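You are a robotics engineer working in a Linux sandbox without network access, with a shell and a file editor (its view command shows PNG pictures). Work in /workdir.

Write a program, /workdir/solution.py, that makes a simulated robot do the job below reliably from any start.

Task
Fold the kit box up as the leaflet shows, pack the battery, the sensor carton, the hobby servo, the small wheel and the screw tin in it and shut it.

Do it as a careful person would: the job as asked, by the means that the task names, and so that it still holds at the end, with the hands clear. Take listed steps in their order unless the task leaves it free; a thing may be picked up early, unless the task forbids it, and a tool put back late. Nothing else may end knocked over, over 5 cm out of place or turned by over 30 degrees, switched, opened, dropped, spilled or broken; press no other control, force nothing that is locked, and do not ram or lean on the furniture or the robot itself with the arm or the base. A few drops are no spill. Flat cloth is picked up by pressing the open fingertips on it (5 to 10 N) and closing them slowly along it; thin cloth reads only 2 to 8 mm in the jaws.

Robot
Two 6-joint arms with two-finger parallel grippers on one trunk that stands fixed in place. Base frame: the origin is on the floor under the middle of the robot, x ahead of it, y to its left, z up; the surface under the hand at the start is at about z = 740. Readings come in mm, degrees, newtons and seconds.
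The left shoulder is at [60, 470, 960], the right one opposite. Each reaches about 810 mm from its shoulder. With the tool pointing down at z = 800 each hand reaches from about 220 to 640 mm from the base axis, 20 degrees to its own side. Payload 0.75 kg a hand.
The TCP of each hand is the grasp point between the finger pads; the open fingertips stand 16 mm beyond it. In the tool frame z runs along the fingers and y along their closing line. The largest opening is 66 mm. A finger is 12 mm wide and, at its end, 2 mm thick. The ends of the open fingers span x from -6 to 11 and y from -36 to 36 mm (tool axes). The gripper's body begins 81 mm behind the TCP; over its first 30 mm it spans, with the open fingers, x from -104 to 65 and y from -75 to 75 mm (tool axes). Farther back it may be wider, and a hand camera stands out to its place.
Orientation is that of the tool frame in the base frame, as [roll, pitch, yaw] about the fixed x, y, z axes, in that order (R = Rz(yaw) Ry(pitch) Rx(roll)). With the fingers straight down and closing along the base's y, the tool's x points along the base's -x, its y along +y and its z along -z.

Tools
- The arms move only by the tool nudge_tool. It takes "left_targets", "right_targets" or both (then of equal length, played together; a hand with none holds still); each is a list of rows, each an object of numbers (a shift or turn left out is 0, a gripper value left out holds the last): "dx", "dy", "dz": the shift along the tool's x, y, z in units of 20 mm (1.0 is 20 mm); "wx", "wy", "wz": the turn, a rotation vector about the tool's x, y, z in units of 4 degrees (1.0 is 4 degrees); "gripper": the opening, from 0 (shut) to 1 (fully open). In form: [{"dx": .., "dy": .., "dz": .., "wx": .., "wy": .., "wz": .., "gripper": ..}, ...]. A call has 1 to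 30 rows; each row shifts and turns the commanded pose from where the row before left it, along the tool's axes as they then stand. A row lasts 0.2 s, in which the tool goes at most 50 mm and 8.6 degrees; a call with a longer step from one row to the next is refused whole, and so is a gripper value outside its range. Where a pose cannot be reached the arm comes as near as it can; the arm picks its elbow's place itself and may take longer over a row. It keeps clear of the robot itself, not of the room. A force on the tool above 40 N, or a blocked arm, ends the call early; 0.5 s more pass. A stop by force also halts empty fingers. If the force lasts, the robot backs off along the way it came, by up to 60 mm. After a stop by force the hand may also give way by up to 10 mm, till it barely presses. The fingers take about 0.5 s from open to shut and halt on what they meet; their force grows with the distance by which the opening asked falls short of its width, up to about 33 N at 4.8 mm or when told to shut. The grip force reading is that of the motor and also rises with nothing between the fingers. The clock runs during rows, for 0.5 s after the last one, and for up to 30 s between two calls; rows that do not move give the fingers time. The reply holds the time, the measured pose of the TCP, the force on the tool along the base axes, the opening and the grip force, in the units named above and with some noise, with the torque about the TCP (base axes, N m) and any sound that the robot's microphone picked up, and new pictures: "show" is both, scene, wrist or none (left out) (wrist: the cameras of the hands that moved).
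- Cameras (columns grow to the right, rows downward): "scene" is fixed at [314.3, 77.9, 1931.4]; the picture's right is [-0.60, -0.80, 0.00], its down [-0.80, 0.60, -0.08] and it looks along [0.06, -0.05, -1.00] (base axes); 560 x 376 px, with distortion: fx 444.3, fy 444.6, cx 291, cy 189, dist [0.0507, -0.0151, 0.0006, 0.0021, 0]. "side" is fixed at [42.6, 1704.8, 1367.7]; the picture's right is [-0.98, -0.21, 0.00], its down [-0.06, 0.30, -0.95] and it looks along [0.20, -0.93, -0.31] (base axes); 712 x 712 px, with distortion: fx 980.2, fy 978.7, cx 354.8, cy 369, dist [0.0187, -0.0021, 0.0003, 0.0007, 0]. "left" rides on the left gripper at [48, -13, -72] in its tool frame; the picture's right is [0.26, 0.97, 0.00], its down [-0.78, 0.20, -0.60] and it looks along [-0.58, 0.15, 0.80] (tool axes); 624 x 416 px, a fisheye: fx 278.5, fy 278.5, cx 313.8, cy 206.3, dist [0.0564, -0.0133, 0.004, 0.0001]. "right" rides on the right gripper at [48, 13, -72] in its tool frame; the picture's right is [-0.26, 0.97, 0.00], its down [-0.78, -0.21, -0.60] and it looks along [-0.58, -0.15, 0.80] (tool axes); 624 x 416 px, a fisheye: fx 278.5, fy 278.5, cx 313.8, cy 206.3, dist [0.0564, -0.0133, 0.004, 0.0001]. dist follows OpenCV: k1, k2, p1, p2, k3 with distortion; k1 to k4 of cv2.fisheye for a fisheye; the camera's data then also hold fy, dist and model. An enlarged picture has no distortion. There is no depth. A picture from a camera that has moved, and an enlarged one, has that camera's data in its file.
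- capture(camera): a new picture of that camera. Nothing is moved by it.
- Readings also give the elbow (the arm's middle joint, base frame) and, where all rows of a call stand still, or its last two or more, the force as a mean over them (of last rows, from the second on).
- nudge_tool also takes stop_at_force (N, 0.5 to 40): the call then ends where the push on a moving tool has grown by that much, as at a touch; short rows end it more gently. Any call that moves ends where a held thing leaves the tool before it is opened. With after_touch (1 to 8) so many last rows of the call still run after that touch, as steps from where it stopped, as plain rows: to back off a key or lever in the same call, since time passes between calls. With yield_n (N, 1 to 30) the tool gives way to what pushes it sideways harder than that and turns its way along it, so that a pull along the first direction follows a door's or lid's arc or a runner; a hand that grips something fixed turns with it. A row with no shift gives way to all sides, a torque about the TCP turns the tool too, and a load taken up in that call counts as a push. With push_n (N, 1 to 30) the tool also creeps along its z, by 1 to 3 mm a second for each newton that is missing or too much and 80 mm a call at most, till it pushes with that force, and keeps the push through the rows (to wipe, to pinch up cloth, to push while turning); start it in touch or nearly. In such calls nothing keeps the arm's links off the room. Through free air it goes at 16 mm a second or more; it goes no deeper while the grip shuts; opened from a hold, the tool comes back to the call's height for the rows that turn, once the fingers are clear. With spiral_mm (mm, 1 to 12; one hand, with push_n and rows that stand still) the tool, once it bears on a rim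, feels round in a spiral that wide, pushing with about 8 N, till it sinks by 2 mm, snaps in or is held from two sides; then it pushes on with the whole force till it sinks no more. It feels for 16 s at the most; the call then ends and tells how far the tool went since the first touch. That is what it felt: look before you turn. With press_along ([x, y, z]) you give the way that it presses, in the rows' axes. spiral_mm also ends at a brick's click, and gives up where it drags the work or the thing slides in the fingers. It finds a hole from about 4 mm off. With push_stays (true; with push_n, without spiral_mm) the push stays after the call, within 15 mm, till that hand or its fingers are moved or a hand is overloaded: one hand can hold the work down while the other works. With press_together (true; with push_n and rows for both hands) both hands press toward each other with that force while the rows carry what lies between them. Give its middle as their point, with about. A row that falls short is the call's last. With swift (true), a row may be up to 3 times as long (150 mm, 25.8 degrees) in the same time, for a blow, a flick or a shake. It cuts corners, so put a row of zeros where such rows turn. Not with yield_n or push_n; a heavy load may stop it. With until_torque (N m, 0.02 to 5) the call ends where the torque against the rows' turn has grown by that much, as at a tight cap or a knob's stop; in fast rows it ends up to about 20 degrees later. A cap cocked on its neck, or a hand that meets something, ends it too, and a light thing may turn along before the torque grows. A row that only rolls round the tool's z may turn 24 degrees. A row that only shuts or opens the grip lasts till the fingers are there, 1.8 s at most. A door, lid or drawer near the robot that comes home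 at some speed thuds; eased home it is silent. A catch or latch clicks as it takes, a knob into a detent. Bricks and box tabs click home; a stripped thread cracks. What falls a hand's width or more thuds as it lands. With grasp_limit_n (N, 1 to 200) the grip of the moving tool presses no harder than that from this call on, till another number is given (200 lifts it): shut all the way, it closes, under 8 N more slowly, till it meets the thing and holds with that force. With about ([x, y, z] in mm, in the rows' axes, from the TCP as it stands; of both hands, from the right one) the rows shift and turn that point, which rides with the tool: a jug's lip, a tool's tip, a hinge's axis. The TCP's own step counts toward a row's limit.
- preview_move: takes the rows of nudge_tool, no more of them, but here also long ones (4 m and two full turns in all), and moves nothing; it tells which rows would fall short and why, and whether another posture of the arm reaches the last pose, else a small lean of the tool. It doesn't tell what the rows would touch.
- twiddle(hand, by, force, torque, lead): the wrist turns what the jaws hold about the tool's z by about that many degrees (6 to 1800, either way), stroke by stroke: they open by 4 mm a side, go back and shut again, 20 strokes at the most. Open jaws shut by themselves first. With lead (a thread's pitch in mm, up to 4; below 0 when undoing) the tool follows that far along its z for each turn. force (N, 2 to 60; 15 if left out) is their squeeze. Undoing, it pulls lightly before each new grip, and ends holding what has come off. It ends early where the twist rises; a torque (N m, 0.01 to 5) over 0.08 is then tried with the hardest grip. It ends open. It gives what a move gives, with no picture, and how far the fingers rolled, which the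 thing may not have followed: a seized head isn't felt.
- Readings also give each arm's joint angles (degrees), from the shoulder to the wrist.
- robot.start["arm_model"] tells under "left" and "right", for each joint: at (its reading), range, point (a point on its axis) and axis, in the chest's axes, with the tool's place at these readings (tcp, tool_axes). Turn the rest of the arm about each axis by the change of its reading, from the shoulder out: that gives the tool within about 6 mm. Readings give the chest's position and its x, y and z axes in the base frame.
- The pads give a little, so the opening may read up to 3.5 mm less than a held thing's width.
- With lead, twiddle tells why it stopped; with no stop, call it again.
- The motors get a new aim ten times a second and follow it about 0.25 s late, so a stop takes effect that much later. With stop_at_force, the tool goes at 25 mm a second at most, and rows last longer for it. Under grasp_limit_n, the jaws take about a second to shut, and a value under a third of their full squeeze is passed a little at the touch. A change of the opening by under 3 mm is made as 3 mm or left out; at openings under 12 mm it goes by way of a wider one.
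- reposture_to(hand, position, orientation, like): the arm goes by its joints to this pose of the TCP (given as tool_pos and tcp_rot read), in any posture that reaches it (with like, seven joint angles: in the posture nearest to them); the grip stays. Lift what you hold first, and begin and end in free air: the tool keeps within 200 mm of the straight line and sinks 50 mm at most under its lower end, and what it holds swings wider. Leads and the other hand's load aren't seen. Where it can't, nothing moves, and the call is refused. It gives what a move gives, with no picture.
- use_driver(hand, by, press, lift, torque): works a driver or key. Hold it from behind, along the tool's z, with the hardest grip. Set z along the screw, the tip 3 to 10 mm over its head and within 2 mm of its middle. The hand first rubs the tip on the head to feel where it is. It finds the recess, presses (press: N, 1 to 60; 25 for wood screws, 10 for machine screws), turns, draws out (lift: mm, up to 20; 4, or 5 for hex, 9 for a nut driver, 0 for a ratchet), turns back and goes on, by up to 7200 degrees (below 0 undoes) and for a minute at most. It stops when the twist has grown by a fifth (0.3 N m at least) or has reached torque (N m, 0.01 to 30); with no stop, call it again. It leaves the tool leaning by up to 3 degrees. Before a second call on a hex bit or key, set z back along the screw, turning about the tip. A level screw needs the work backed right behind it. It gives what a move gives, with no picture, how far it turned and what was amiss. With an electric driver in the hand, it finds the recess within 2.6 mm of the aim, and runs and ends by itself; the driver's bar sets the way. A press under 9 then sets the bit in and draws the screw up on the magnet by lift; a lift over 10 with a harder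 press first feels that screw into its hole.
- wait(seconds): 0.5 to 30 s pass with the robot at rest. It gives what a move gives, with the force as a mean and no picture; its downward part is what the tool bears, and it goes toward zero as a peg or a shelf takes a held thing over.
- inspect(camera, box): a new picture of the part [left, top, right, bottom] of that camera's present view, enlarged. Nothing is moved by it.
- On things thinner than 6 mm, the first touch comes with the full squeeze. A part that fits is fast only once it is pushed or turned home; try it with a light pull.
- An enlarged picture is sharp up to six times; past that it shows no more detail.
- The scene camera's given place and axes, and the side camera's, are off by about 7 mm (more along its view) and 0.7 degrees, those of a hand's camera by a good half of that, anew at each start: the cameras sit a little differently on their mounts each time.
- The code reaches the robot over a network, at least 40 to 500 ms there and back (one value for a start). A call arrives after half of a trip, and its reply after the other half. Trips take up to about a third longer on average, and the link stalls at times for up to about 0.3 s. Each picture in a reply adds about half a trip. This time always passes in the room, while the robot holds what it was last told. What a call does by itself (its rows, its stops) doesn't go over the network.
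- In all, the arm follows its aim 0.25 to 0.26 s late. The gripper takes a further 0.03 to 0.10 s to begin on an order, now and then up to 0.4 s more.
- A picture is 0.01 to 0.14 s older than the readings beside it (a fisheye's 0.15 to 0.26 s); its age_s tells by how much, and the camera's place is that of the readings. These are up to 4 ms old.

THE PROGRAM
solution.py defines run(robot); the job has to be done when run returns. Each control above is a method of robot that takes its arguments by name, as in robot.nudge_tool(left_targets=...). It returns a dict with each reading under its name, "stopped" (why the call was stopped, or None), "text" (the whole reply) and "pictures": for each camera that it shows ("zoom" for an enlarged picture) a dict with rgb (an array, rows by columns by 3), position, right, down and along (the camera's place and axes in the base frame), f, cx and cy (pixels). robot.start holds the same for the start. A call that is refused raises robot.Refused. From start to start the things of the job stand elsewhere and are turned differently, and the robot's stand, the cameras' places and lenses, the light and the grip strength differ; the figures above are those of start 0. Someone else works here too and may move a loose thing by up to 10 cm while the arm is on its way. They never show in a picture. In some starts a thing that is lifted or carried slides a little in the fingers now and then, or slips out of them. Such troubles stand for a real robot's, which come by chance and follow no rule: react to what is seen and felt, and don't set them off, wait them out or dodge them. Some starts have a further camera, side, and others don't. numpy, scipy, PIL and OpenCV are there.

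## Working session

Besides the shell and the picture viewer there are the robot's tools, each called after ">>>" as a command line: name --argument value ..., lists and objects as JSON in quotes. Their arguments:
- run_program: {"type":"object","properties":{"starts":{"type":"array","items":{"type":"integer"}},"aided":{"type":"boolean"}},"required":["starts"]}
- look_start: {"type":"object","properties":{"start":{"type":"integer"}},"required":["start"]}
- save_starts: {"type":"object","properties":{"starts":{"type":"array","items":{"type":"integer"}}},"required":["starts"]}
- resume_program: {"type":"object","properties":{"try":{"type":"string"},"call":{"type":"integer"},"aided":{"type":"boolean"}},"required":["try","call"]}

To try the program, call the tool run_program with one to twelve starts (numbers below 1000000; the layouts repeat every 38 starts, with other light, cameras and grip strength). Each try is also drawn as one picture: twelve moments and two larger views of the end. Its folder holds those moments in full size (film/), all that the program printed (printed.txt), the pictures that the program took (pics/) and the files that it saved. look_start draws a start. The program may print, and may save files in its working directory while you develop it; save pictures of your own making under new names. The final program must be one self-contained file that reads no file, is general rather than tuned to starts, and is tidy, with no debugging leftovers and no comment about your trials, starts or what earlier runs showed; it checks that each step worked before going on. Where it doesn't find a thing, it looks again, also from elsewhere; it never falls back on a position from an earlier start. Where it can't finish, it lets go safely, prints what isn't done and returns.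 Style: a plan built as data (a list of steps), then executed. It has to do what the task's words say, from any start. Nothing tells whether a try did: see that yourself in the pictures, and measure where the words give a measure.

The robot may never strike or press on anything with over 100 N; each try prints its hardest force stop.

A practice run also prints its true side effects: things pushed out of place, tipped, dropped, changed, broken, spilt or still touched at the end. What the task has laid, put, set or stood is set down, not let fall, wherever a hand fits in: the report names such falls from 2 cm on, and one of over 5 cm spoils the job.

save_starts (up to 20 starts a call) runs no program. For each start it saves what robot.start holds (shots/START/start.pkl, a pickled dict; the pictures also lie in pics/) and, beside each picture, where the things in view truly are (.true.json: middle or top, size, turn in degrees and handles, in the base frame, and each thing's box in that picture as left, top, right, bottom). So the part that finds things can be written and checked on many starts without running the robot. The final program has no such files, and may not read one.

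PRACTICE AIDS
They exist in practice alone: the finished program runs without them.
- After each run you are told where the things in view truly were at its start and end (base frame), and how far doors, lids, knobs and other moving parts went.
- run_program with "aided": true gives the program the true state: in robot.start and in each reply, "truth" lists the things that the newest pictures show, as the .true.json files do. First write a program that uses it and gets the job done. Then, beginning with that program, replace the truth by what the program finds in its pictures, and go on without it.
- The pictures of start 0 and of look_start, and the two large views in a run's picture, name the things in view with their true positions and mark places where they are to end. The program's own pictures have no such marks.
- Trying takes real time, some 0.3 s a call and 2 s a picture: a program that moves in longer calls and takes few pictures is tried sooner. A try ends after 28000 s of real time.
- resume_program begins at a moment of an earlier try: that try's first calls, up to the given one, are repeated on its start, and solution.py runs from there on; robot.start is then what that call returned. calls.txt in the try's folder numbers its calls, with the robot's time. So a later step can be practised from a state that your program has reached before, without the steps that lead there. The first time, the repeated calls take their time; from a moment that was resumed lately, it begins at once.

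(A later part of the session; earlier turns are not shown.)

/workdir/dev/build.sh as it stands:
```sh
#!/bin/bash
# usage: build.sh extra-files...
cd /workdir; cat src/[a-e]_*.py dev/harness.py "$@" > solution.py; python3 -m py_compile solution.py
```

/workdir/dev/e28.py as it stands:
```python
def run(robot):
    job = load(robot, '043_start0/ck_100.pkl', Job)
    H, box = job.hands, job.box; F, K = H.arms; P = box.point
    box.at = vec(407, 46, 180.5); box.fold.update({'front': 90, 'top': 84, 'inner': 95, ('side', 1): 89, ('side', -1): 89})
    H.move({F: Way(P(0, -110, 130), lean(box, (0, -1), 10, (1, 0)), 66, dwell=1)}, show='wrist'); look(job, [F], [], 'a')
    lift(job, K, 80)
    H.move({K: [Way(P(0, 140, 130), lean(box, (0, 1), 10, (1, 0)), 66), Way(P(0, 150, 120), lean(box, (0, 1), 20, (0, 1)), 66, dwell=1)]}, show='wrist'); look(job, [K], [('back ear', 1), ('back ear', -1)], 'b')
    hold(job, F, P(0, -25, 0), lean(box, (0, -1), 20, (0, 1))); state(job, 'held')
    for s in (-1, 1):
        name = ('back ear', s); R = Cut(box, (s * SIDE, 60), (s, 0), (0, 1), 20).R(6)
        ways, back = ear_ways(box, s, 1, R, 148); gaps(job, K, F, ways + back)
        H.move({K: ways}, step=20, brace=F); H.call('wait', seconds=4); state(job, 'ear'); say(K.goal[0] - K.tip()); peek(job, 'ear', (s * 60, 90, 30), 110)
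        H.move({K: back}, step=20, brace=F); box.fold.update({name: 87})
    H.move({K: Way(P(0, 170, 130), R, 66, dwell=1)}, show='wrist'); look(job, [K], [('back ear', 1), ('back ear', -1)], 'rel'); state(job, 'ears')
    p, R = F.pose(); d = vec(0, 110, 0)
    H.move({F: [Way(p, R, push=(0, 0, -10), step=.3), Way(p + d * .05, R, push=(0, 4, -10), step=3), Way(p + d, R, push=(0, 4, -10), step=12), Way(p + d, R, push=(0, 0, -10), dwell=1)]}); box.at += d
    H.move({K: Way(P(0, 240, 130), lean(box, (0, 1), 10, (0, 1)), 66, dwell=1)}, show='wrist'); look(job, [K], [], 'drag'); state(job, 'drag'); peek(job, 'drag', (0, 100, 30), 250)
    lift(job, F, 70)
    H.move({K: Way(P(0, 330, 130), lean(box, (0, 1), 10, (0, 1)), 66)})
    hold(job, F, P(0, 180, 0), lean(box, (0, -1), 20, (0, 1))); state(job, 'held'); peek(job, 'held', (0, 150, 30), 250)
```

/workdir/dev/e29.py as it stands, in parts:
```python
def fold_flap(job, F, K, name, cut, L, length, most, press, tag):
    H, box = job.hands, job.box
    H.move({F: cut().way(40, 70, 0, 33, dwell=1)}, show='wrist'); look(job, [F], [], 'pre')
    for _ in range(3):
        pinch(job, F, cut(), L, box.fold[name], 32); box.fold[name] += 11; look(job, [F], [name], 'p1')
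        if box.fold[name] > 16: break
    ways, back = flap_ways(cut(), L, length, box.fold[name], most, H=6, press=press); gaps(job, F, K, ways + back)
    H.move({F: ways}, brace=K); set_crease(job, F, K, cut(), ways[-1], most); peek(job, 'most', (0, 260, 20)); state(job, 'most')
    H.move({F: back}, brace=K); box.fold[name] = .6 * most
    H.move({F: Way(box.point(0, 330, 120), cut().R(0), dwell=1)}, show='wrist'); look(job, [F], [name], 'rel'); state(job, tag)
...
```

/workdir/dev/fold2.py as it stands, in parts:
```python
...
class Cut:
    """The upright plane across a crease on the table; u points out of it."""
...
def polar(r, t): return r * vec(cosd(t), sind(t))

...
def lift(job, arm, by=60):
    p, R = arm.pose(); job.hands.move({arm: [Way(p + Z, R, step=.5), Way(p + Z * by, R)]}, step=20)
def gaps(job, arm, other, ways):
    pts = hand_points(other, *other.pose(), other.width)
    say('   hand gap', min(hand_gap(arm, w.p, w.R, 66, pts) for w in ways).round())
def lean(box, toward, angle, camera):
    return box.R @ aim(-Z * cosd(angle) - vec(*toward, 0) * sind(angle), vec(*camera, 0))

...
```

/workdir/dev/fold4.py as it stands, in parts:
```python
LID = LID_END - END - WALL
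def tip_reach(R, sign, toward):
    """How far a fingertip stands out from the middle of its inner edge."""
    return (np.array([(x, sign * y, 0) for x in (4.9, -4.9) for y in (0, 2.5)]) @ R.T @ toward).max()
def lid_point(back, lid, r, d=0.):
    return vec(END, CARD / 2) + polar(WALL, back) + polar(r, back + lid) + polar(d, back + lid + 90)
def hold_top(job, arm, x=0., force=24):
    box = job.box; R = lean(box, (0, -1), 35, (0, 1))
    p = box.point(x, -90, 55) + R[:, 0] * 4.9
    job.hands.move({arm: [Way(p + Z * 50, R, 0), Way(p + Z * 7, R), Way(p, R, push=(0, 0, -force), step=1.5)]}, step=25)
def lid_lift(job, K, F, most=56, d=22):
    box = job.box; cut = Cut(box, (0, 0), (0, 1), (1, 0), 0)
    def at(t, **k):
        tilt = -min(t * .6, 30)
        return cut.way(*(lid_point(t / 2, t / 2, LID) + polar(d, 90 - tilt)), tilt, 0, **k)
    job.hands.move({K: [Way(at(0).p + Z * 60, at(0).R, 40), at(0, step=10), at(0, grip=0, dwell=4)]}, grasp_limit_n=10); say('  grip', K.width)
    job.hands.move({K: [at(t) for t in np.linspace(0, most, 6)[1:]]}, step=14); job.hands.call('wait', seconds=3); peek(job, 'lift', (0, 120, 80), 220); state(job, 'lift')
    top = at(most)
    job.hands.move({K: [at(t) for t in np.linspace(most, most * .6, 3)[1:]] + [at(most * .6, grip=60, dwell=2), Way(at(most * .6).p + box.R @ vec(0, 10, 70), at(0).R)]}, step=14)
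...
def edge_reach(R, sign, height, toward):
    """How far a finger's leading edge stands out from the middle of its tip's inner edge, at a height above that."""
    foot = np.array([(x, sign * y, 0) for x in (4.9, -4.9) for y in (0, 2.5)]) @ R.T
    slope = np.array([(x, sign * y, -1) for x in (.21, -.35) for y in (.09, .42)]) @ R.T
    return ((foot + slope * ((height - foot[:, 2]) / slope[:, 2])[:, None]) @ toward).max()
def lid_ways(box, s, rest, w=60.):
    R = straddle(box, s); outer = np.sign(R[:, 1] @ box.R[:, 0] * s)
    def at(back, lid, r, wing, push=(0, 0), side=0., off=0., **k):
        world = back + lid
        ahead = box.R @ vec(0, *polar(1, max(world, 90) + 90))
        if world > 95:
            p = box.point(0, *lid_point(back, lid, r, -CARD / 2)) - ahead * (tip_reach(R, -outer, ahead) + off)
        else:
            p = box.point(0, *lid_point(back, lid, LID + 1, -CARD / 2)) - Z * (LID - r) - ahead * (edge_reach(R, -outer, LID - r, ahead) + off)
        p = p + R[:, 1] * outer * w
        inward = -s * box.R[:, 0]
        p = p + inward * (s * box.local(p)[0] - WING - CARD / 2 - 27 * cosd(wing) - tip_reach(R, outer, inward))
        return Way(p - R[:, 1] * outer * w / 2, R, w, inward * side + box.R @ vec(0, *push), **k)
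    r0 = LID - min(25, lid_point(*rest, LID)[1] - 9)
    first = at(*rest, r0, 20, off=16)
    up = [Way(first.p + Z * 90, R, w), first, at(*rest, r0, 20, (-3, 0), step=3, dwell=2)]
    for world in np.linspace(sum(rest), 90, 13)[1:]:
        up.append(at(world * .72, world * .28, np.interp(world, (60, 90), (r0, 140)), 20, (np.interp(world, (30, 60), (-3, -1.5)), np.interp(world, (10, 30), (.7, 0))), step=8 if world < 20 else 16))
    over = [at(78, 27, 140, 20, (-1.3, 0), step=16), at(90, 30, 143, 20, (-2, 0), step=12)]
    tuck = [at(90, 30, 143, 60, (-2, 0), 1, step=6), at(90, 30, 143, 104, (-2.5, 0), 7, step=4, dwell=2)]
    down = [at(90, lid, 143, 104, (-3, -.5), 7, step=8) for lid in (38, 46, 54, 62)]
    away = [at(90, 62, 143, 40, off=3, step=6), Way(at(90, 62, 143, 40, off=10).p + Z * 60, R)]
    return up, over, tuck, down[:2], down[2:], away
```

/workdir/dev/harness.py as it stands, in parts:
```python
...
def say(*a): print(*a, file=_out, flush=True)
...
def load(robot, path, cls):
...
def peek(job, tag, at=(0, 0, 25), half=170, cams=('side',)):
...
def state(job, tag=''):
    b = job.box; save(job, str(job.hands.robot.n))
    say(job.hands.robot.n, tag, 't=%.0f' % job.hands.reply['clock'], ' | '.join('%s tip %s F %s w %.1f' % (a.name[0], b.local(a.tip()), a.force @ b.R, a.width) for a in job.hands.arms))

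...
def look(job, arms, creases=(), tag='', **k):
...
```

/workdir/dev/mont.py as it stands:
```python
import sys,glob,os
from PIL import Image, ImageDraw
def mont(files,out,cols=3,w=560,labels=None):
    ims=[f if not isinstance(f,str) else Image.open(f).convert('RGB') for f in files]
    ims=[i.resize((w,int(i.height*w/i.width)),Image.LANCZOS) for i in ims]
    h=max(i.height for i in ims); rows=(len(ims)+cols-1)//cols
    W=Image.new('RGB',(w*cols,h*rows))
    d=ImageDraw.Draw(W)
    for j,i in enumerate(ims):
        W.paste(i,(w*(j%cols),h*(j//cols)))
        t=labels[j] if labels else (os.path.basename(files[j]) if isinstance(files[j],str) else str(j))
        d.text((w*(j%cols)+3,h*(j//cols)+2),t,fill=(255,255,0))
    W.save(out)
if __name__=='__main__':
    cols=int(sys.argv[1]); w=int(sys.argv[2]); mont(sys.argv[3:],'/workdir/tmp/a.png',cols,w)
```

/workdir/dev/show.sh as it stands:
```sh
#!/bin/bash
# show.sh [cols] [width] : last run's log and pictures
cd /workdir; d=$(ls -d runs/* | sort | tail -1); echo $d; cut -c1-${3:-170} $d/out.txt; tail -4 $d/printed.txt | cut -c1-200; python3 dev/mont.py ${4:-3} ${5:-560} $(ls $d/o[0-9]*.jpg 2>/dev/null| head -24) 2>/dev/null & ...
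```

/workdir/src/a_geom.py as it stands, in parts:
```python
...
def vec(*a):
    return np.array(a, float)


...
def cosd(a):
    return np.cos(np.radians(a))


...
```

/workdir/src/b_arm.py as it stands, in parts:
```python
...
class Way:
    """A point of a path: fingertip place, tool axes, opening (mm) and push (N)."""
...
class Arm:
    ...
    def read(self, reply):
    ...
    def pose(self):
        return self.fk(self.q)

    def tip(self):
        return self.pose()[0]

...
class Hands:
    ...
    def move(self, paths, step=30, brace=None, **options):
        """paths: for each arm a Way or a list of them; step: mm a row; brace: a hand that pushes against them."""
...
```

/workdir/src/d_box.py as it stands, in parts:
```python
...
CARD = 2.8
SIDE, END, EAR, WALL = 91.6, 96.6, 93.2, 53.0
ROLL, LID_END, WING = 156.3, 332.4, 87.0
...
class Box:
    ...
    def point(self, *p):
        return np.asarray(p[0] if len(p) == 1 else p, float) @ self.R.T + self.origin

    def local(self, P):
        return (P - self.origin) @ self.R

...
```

View /workdir/tmp/a.png

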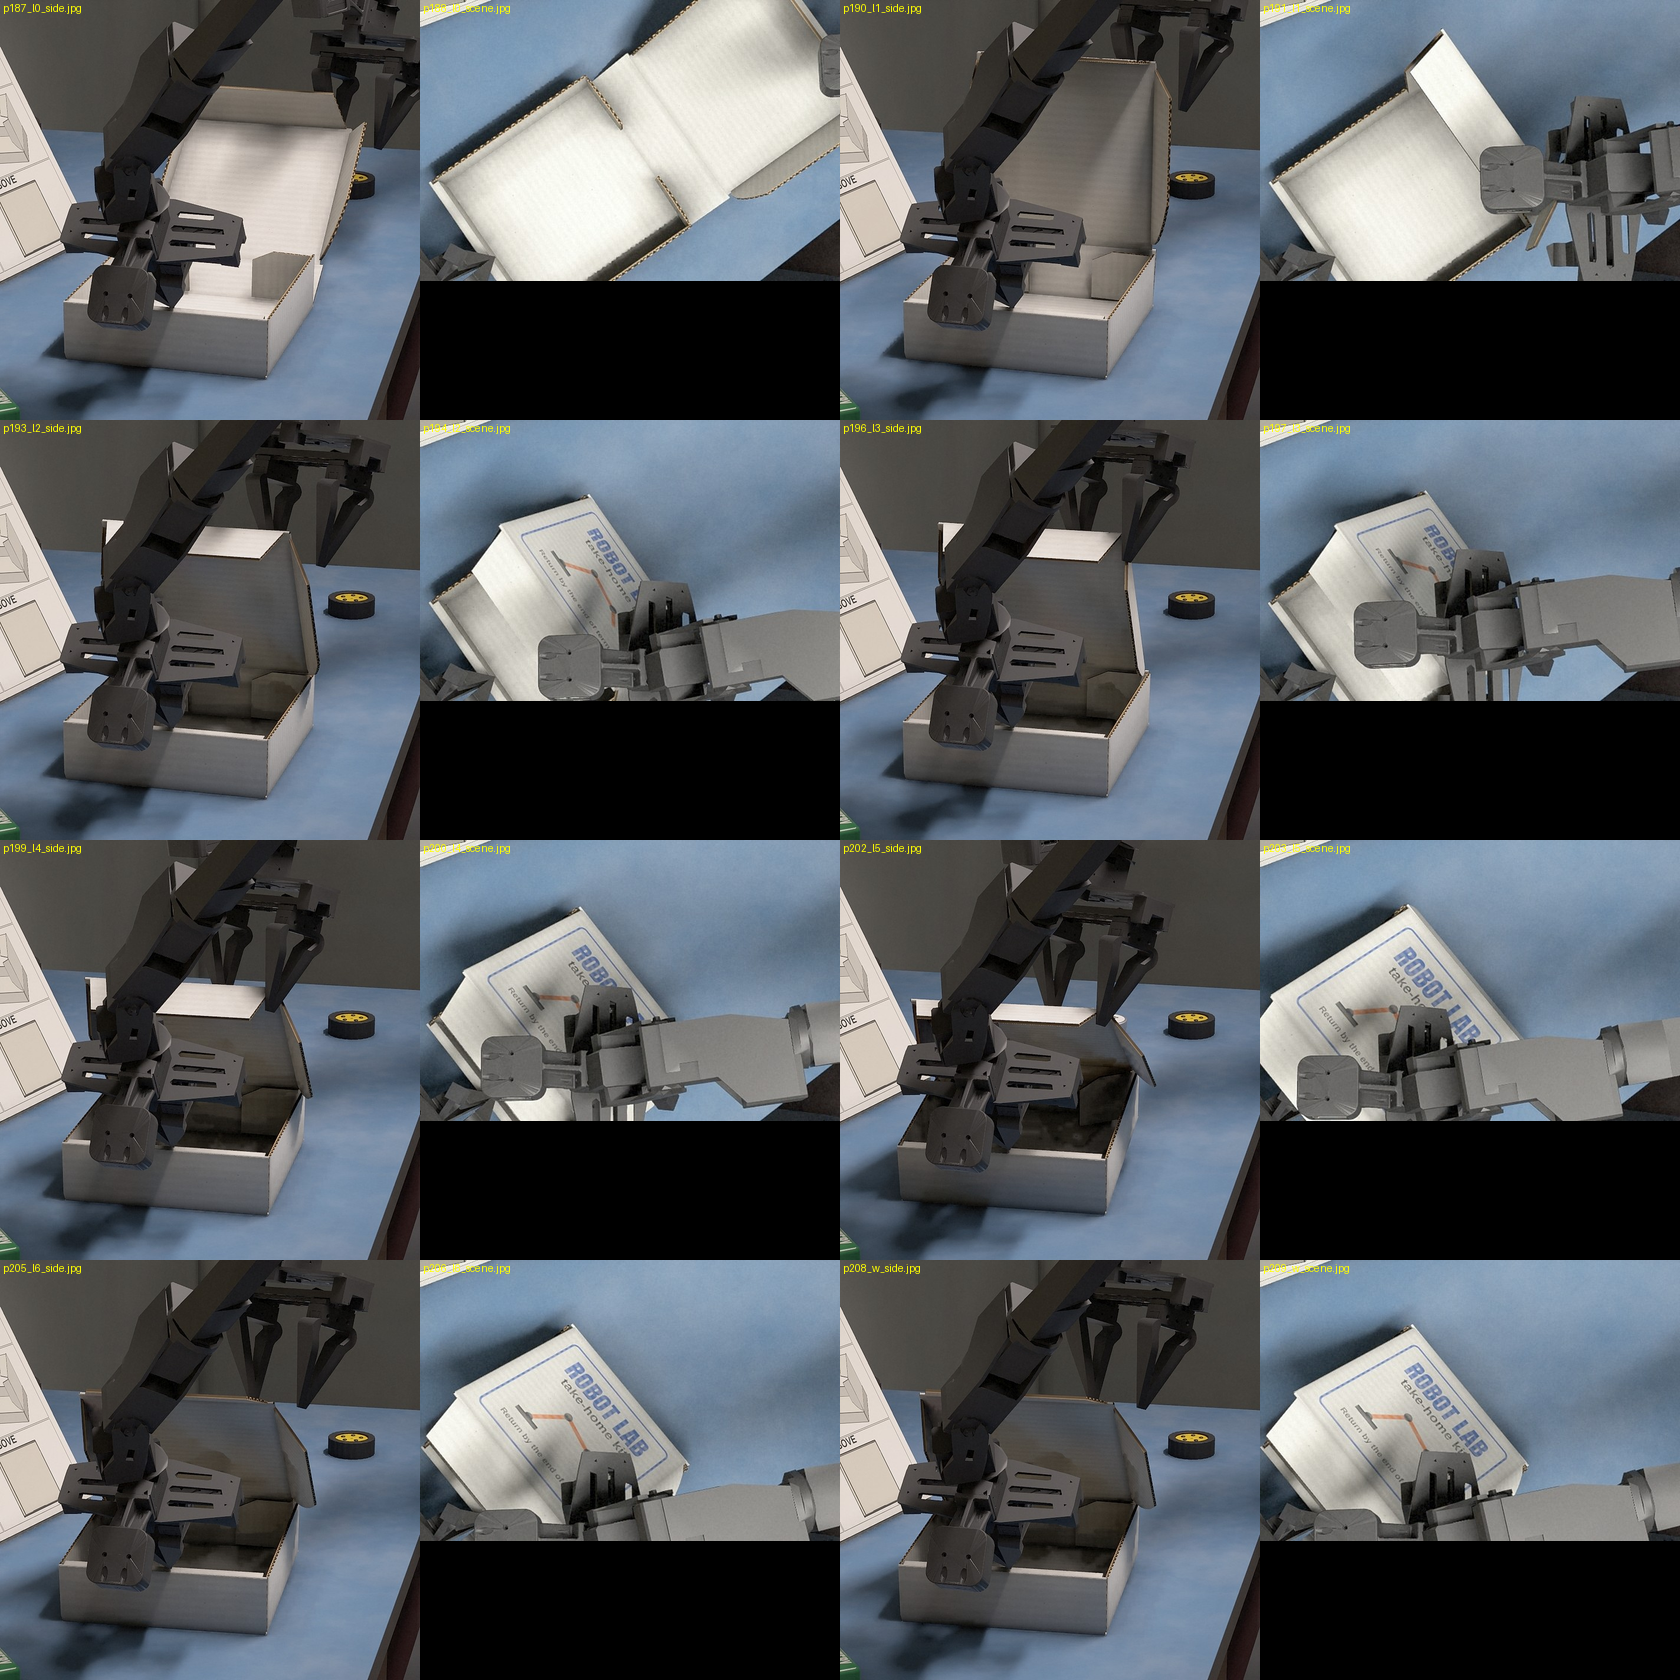

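```bash
cd /workdir
python3 - <<'EOF'
s=open('/workdir/dev/fold4.py').read()
s=s[:s.index('def lid_ways')]+'''def lid_ways(box, rest, x=0., camera=1, tilt=30, end=70):
    R = Cut(box, (0, 0), (0, 1), (camera, 0), 0).R(tilt); rear = np.sign(R[:, 1] @ box.R[:, 1])
    def at(back, lid, r, w, push=(0, 0), off=0., **k):
        world = back + lid
        ahead = box.R @ vec(0, *polar(1, max(world, 85) + 90))
        if world > 85:
            p = box.point(x, *lid_point(back, lid, r, -CARD / 2)) - ahead * (tip_reach(R, -rear, ahead) + off)
        else:
            p = box.point(x, *lid_point(back, lid, LID + 1, -CARD / 2)) - Z * (LID - r) - ahead * (edge_reach(R, -rear, LID - r, ahead) + off)
        w = min(w, (box.local(p)[1] - END - 2.5) / -cosd(tilt)) if lid > 60 else w
        return Way(p + R[:, 1] * rear * w / 2, R, w, box.R @ vec(0, *push), **k)
    r0 = LID - min(25, lid_point(*rest, LID)[1] - 9)
    first = at(*rest, r0, 0, off=32)
    up = [Way(first.p + Z * 90, R, 0), first, at(*rest, r0, 0, off=16, step=6), at(*rest, r0, 0, (-3, 0), off=5, step=3, dwell=2)]
    for world in np.linspace(sum(rest), 90, 13)[1:]:
        up.append(at(world * .8, world * .2, np.interp(world, (60, 90), (r0, 130)), np.interp(world, (40, 80), (0, 66)), (np.interp(world, (30, 60), (-3, -1.5)), np.interp(world, (10, 30), (.7, 0))), off=max(0, 6 - world / 4), step=8 if world < 20 else 16))
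    over = [at(82, 20, 90, 66, (-2, 0), step=14), at(88, 24, 52, 66, (-3, -1), step=12), at(90, 32, 52, 66, (-4.5, -1), step=5)]
    down = [at(90, lid, r, 66, polar(3.8, 180 + lid) + (-1, 0), step=4) for lid, r in ((45, 54), (58, 56), (end, 57))]
    return up, over, down[:2], down[2:]
def tuck_ways(box, lid, flap, x=0., camera=1, d=26.):
    R = Cut(box, (0, 0), (0, -1), (camera, 0), 0).R(27); inner = np.sign(R[:, 1] @ box.R[:, 1])
    def at(lid, flap, force=0., down=0., off=0., **k):
        world = 90 + lid + flap
        ahead = box.R @ vec(0, *polar(1, world + 90))
        p = box.point(x, *(lid_point(90, lid, LID) + polar(d, world) + polar(CARD / 2 + off, world - 90))) - ahead * tip_reach(R, inner, ahead)
        return Way(p, R, 0, box.R @ vec(0, force, -down), **k)
    last = 183 - lid
    bend = [at(lid, flap, off=30), at(lid, flap, step=6)] + [at(lid, a, np.interp(a, (flap, last), (2, 12)), step=4) for a in np.linspace(flap, last, 5)[1:]]
    bend[-1].dwell = 2
    enter = [at(t, 183 - t, 12, 1, step=5) for t in (76, 80.5)]
    out = at(80.5, 102.5, off=14, step=3)
    return bend, enter, [out, Way(out.p + vec(0, 0, 70), R)]
'''
s=s.replace("tilt = -min(t * .6, 30)","tilt = -min(t * .25, 30)").replace("seconds=3","seconds=4")
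open('/workdir/dev/fold4.py','w').write(s)
s=open('/workdir/dev/e29.py').read()
s=s[:s.index('def run')]
s=s.replace("    for _ in range(3):\n        pinch","    for _ in range(3):\n        if box.fold[name] > 16: break\n        pinch").replace("\n        if box.fold[name] > 16: break\n    ways","\n    ways")
open('/workdir/dev/fold5.py','w').write(s)
EOF
cat > dev/e32.py <<'EOF'
def run(robot):
    job = load(robot, '045_start0/ck_172.pkl', Job)
    H, box = job.hands, job.box; F, K = H.arms; P = box.point
    H.move({K: Way(P(30, 300, 130), lean(box, (0, 1), 12, (0, 1)))})
    fold_flap(job, K, F, ('wing', 1), lambda: Cut(box, (WING, 278), (1, 0), (0, 1), 12), 44.4, 169, 160, 2, 'w1')
    H.move({K: Way(P(0, 420, 150), lean(box, (0, 1), 0, (1, 0)))})
    lift(job, F, 90)
    H.move({F: Way(P(0, -40, 140), lean(box, (0, -1), 25, (0, 1)), 66, dwell=1)}, show='wrist'); look(job, [F], [], 'a')
    hold_top(job, F); state(job, 'held')
    p, R = F.pose(); d = vec(0, -75, 0)
    H.move({F: [Way(p + d * .05, R, push=(0, -8, -24), step=3), Way(p + d, R, push=(0, -8, -24), step=12), Way(p + d, R, push=(0, 0, -24), dwell=1)]}); box.at += d; state(job, 'drag')
    H.move({K: Way(P(0, 330, 130), K.goal[1], dwell=1)}, show='wrist'); look(job, [K], [], 'b'); state(job, 'look')
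    lid_lift(job, K, F); peek(job, 'rel', (0, 120, 80), 220); state(job, 'rel')
    for i, ways in enumerate(lid_ways(box, (4, 2))):
        gaps(job, K, F, ways)
        ok = H.move({K: ways}, brace=F, step=20); say(i, ways[-1].p - K.tip()); peek(job, 'l%d' % i, (0, 50, 100), 170); state(job)
        if not ok: return
EOF
dev/build.sh dev/job0.py dev/fold[2345].py dev/e32.py
cat >> dev/show.sh <<'EOF'
EOF
sed -i 's#cut -c1-${3:-170} $d/out.txt#sed "s/front_wall=9[01] //; s/inner_wall=9[45] //; s/[LR]side=89 //g; s/wall_top=84//; s/[LR]front_ear=90 //g; s/[LR]back_ear=8[89] //g" $d/out.txt | cut -c1-${3:-170}#' dev/show.sh
```

```text
(no output)
```

>>> resume_program --try "045_start0" --call 172 --aided true

```text
start 0: the program ran to its end; ended at 465 s after 28 calls; force stops 0; side effects: kit box roll is still touched; kit box lid is still touched; kit box flap is still touched; picture: runs/049_start0/film.png
truly, at the start (base frame, mm): kit box middle [410.0, 48.0, 741.0], turned 179.0 degrees; battery middle [540.0, 304.0, 749.0], turned 128.0 degrees; kit box inside top [410.0, 46.0, 743.0], turned 179.0 degrees; sensor carton middle [483.0, 406.0, 750.0], turned -41.0 degrees; hobby servo middle [301.0, 436.0, 750.0], turned 20.0 degrees; small wheel middle [341.0, -412.0, 750.0], turned 125.0 degrees; screw tin middle [435.0, -381.0, 750.0], turned 57.0 degrees; kit box right back ear middle [289.0, -72.0, 741.0], turned to 0.0 degrees (shut 90.0, open 0.0); kit box back wall middle [407.0, -76.0, 741.0], turned to -0.0 degrees (shut 90.0, open 0.0); kit box right lid wing middle [296.0, -194.0, 741.0], turned to 0.0 degrees (shut 90.0, open 0.0); kit box lid middle [404.0, -194.0, 741.0], turned to 0.0 degrees (shut 90.0, open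 0.0); kit box right side middle [292.0, 51.0, 741.0], turned to 0.0 degrees (shut 90.0, open 0.0); kit box wall top middle [414.0, 201.0, 741.0], turned to -0.0 degrees (shut 90.0, open 0.0); kit box front wall middle [413.0, 171.0, 741.0], turned to -0.0 degrees (shut 90.0, open 0.0); kit box inner wall middle [415.0, 230.0, 741.0], turned to -0.0 degrees (shut 90.0, open 0.0); kit box right front ear middle [295.0, 173.0, 741.0], turned to -0.0 degrees (shut 90.0, open 0.0)
truly, at the end (base frame, mm): kit box middle [419.0, 76.0, 741.0], turned 178.0 degrees; battery middle [540.0, 304.0, 749.0], turned 128.0 degrees; kit box inside top [419.0, 74.0, 743.0], turned 178.0 degrees; sensor carton middle [483.0, 406.0, 750.0], turned -41.0 degrees; hobby servo middle [301.0, 436.0, 750.0], turned 20.0 degrees; small wheel middle [341.0, -412.0, 750.0], turned 125.0 degrees; screw tin middle [435.0, -381.0, 750.0], turned 57.0 degrees; kit box wall top middle [422.0, 169.0, 795.0], turned to 85.0 degrees (shut 90.0, open 0.0); kit box front wall middle [422.0, 172.0, 768.0], turned to 90.5 degrees (shut 90.0, open 0.0); kit box inner wall middle [422.0, 165.0, 769.0], turned to 94.2 degrees (shut 90.0, open 0.0); kit box lid flap middle [421.0, 159.0, 855.0], turned to 79.1 degrees (shut 90.0, open 0.0); kit box back wall middle [416.0, -20.0, 768.0], turned to 90.7 degrees (shut 90.0, open 0.0); kit box lid middle [419.0, 63.0, 834.0], turned to 64.1 degrees (shut 90.0, open 0.0); kit box left back ear middle [479.0, -17.0, 768.0], turned to 94.7 degrees (shut 90.0, open 0.0); kit box right back ear middle [354.0, -13.0, 768.0], turned to 94.7 degrees (shut 90.0, open 0.0); kit box left lid wing middle [502.0, 73.0, 816.0], turned to 99.6 degrees (shut 90.0, open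 0.0)
truly, parts that move: kit box right back ear turns from 90 (shut) to 0 (open) degrees: 0 at the start, 0 to 94.7 on the way, 94.7 at the end; kit box back wall turns from 90 (shut) to 0 (open) degrees: -0 at the start, -0.1 to 90.7 on the way, 90.7 at the end; kit box right lid wing turns from 90 (shut) to 0 (open) degrees: 0 at the start, 0 to 169.2 on the way, 99.4 at the end; kit box lid turns from 90 (shut) to 0 (open) degrees: 0 at the start, 0 to 64.1 on the way, 64.1 at the end; kit box right side turns from 90 (shut) to 0 (open) degrees: 0 at the start, 0 to 89 on the way, 89 at the end; kit box wall top turns from 90 (shut) to 0 (open) degrees: -0 at the start, -0 to 85 on the way, 85 at the end; kit box front wall turns from 90 (shut) to 0 (open) degrees: -0 at the start, -0 to 90.6 on the way, 90.5 at the end; kit box inner wall turns from 90 (shut) to 0 (open) degrees: -0 at the start, -0 to 95.3 on the way, 94.2 at the end
```

```bash
cd /workdir && dev/show.sh 4 350 200 4 400
```

```text
runs/049_start0
174 look pre [415.3 140.5 176.7] moved [-2.7  3.2  0.1]  all 103/144 0.1s | Llid_wing=100 lid_flap=91 Rlid_wing=60 box [416.0, 145.0, 742.0] 177.0
   hand gap 18.0
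   bent 166.1 [-26.6   9.   -1. ] [1.1 0.5 6.5]
   bent 167.8 [-27.    8.3  -0.8] [1.  1.2 5.9]
177 most side Llid_wing=100 lid_flap=91 Rlid_wing=169 box [416.0, 145.0, 742.0] 177.0
177 most t=409 l tip [  1.3 164.9   5.6] F [ 0.2  0.  24.8] w 0.0 | r tip [ 27.3 279.1  11.4] F [-0.9 -1.2  5.9] w 65.6
179 look rel [416.3 139.2 176.9] moved [ 1.  -1.3  0.1] Rwing=98(5/14) all 100/216 0.1s | Llid_wing=100 lid_flap=91 Rlid_wing=100 box [416.0, 145.0, 742.0] 177.0
179 w1 t=413 l tip [  2.8 163.6   5.7] F [ 1.2 -1.2 24.9] w 0.0 | r tip [  1.3 329.6 120.7] F [-0.4 -0.5 -2.2] w 65.9
182 look a [413.5 140.7 176.4] moved [-2.8  1.5 -0.5]  all 71/141 0.1s | lid_flap=91  box [415.0, 146.0, 742.0] 177.0
183 held t=424 l tip [  2.6 -86.4  59.3] F [ 0.9 -2.8 29.2] w 0.0 | r tip [ -7.8 420.7 152.2] F [-1.8 -1.4 -1. ] w 65.9
184 drag t=427 l tip [  3.9 -91.1  59.8] F [ 7.7 -6.9 25.6] w 0.0 | r tip [ -3.3 345.9 152.6] F [-1.9 -0.5 -0.8] w 65.9
185 look b [416.1  71.8 176.4] moved [ 2.6  6.1 -0. ]  all 68/103 0.1s | Llid_wing=100 lid_flap=91 Rlid_wing=100  box [415.0, 76.0, 741.0] 177.0
185 look t=428 l tip [  6.2 -84.8  59.9] F [ 6.  -6.4 27.2] w 0.0 | r tip [  1.6 337.3 130.9] F [1.2 2.2 1. ] w 65.9
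  grip 2.4
189 lift side Llid_wing=100 lid=15 lid_flap=54 Rlid_wing=100  box [416.0, 75.0, 741.0] 177.0
189 lift t=443 l tip [  5.7 -83.8  59.6] F [ 4.2 -4.4 25.4] w 0.0 | r tip [ -1.6 243.8 200.1] F [3.  4.7 0.4] w 2.4
191 rel side lid_flap=73 Rlid_wing=100  box [417.0, 75.0, 741.0] 177.0
191 rel t=447 l tip [  5.6 -83.6  59.6] F [ 5.2 -5.2 26.3] w 0.0 | r tip [ -0.6 307.4 208.4] F [ 0.2 -0.8 -1. ] w 59.7
   hand gap 196.0
0 [-0.7  0.6 -2.7]
194 l0 side Llid_wing=100 lid=10 lid_flap=78 Rfront_ear=91 Rlid_wing=99 wall_top=85 box [417.0, 75.0, 741.0] 178.0
194  t=458 l tip [  5.3 -83.7  59.6] F [ 1.3 -2.3 24.2] w 0.0 | r tip [ -0.8 145.7 168. ] F [2.2 2.3 0.4] w 65.6
   hand gap 154.0
1 [-0.   0.1 -1.9]
196 l1 side back_wall=90 Lback_ear=90 Llid_wing=100 lid=30 Rback_ear=90 Rfront_ear=91 wall_top=85 box [418.0, 75.0, 742.0] 178.0
196  t=461 l tip [  5.3 -83.8  59.6] F [ 0.8 -3.9 24.7] w 0.0 | r tip [-0.  99.9 85.2] F [2.9 5.6 0.6] w 65.3
   hand gap 130.0
2 [0.2 1.4 0.8]
198 l2 side back_wall=90 Lback_ear=90 lid=58 lid_flap=78 Rback_ear=90 Rfront_ear=91 wall_top=85 box [418.0, 75.0, 741.0] 178.0
198  t=464 l tip [  5.3 -83.7  59.6] F [ 0.7 -2.2 23.3] w 0.0 | r tip [ 0.1 79.9 68. ] F [1.5 6.2 2. ] w 65.6
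   hand gap 121.0
3 [-1.8  3.1 -3.6]
200 l3 side back_wall=91 Lback_ear=94 Llid_wing=100 lid=64 lid_flap=79 Rback_ear=94 wall_top=85 box [419.0, 76.0, 741.0] 178.0
200  t=465 l tip [  4.8 -84.9  59.7] F [ 0.7 -3.7 21.1] w 0.0 | r tip [-2.  74.3 62.8] F [ 6.9 16.5 10.8] w 64.8
```

```bash
cd /workdir && ls src dev && wc -l src/*.py dev/*.py
```

```text
dev:
build.sh
e1.py
e10.py
e11.py
e12.py
e13.py
e14.py
e15.py
e16.py
e17.py
e18.py
e19.py
e2.py
e20.py
e21.py
e22.py
e23.py
e24.py
e25.py
e26.py
e27.py
e28.py
e29.py
e3.py
e30.py
e31.py
e32.py
e4.py
e5.py
e6.py
e7.py
e8.py
e9.py
fold1.py
fold2.py
fold3.py
fold4.py
fold5.py
harness.py
job0.py
lib0.py
mont.py
show.sh
util.py
vis0.py

src:
a_geom.py
b_arm.py
c_cam.py
d_box.py
e_track.py
    54 src/a_geom.py
   225 src/b_arm.py
   153 src/c_cam.py
   192 src/d_box.py
   105 src/e_track.py
    21 dev/e1.py
    14 dev/e10.py
    14 dev/e11.py
    19 dev/e12.py
    13 dev/e13.py
    18 dev/e14.py
    18 dev/e15.py
    15 dev/e16.py
    16 dev/e17.py
     9 dev/e18.py
    15 dev/e19.py
    13 dev/e2.py
    13 dev/e20.py
    16 dev/e21.py
    23 dev/e22.py
    21 dev/e23.py
    11 dev/e24.py
    28 dev/e25.py
    24 dev/e26.py
    11 dev/e27.py
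    20 dev/e28.py
    18 dev/e29.py
    18 dev/e3.py
    11 dev/e30.py
     9 dev/e31.py
    17 dev/e32.py
    50 dev/e4.py
    18 dev/e5.py
    20 dev/e6.py
    19 dev/e7.py
    22 dev/e8.py
    25 dev/e9.py
    51 dev/fold1.py
   114 dev/fold2.py
    36 dev/fold3.py
    59 dev/fold4.py
    10 dev/fold5.py
    93 dev/harness.py
    29 dev/job0.py
    57 dev/lib0.py
    15 dev/mont.py
    14 dev/util.py
    68 dev/vis0.py
  1854 total
```

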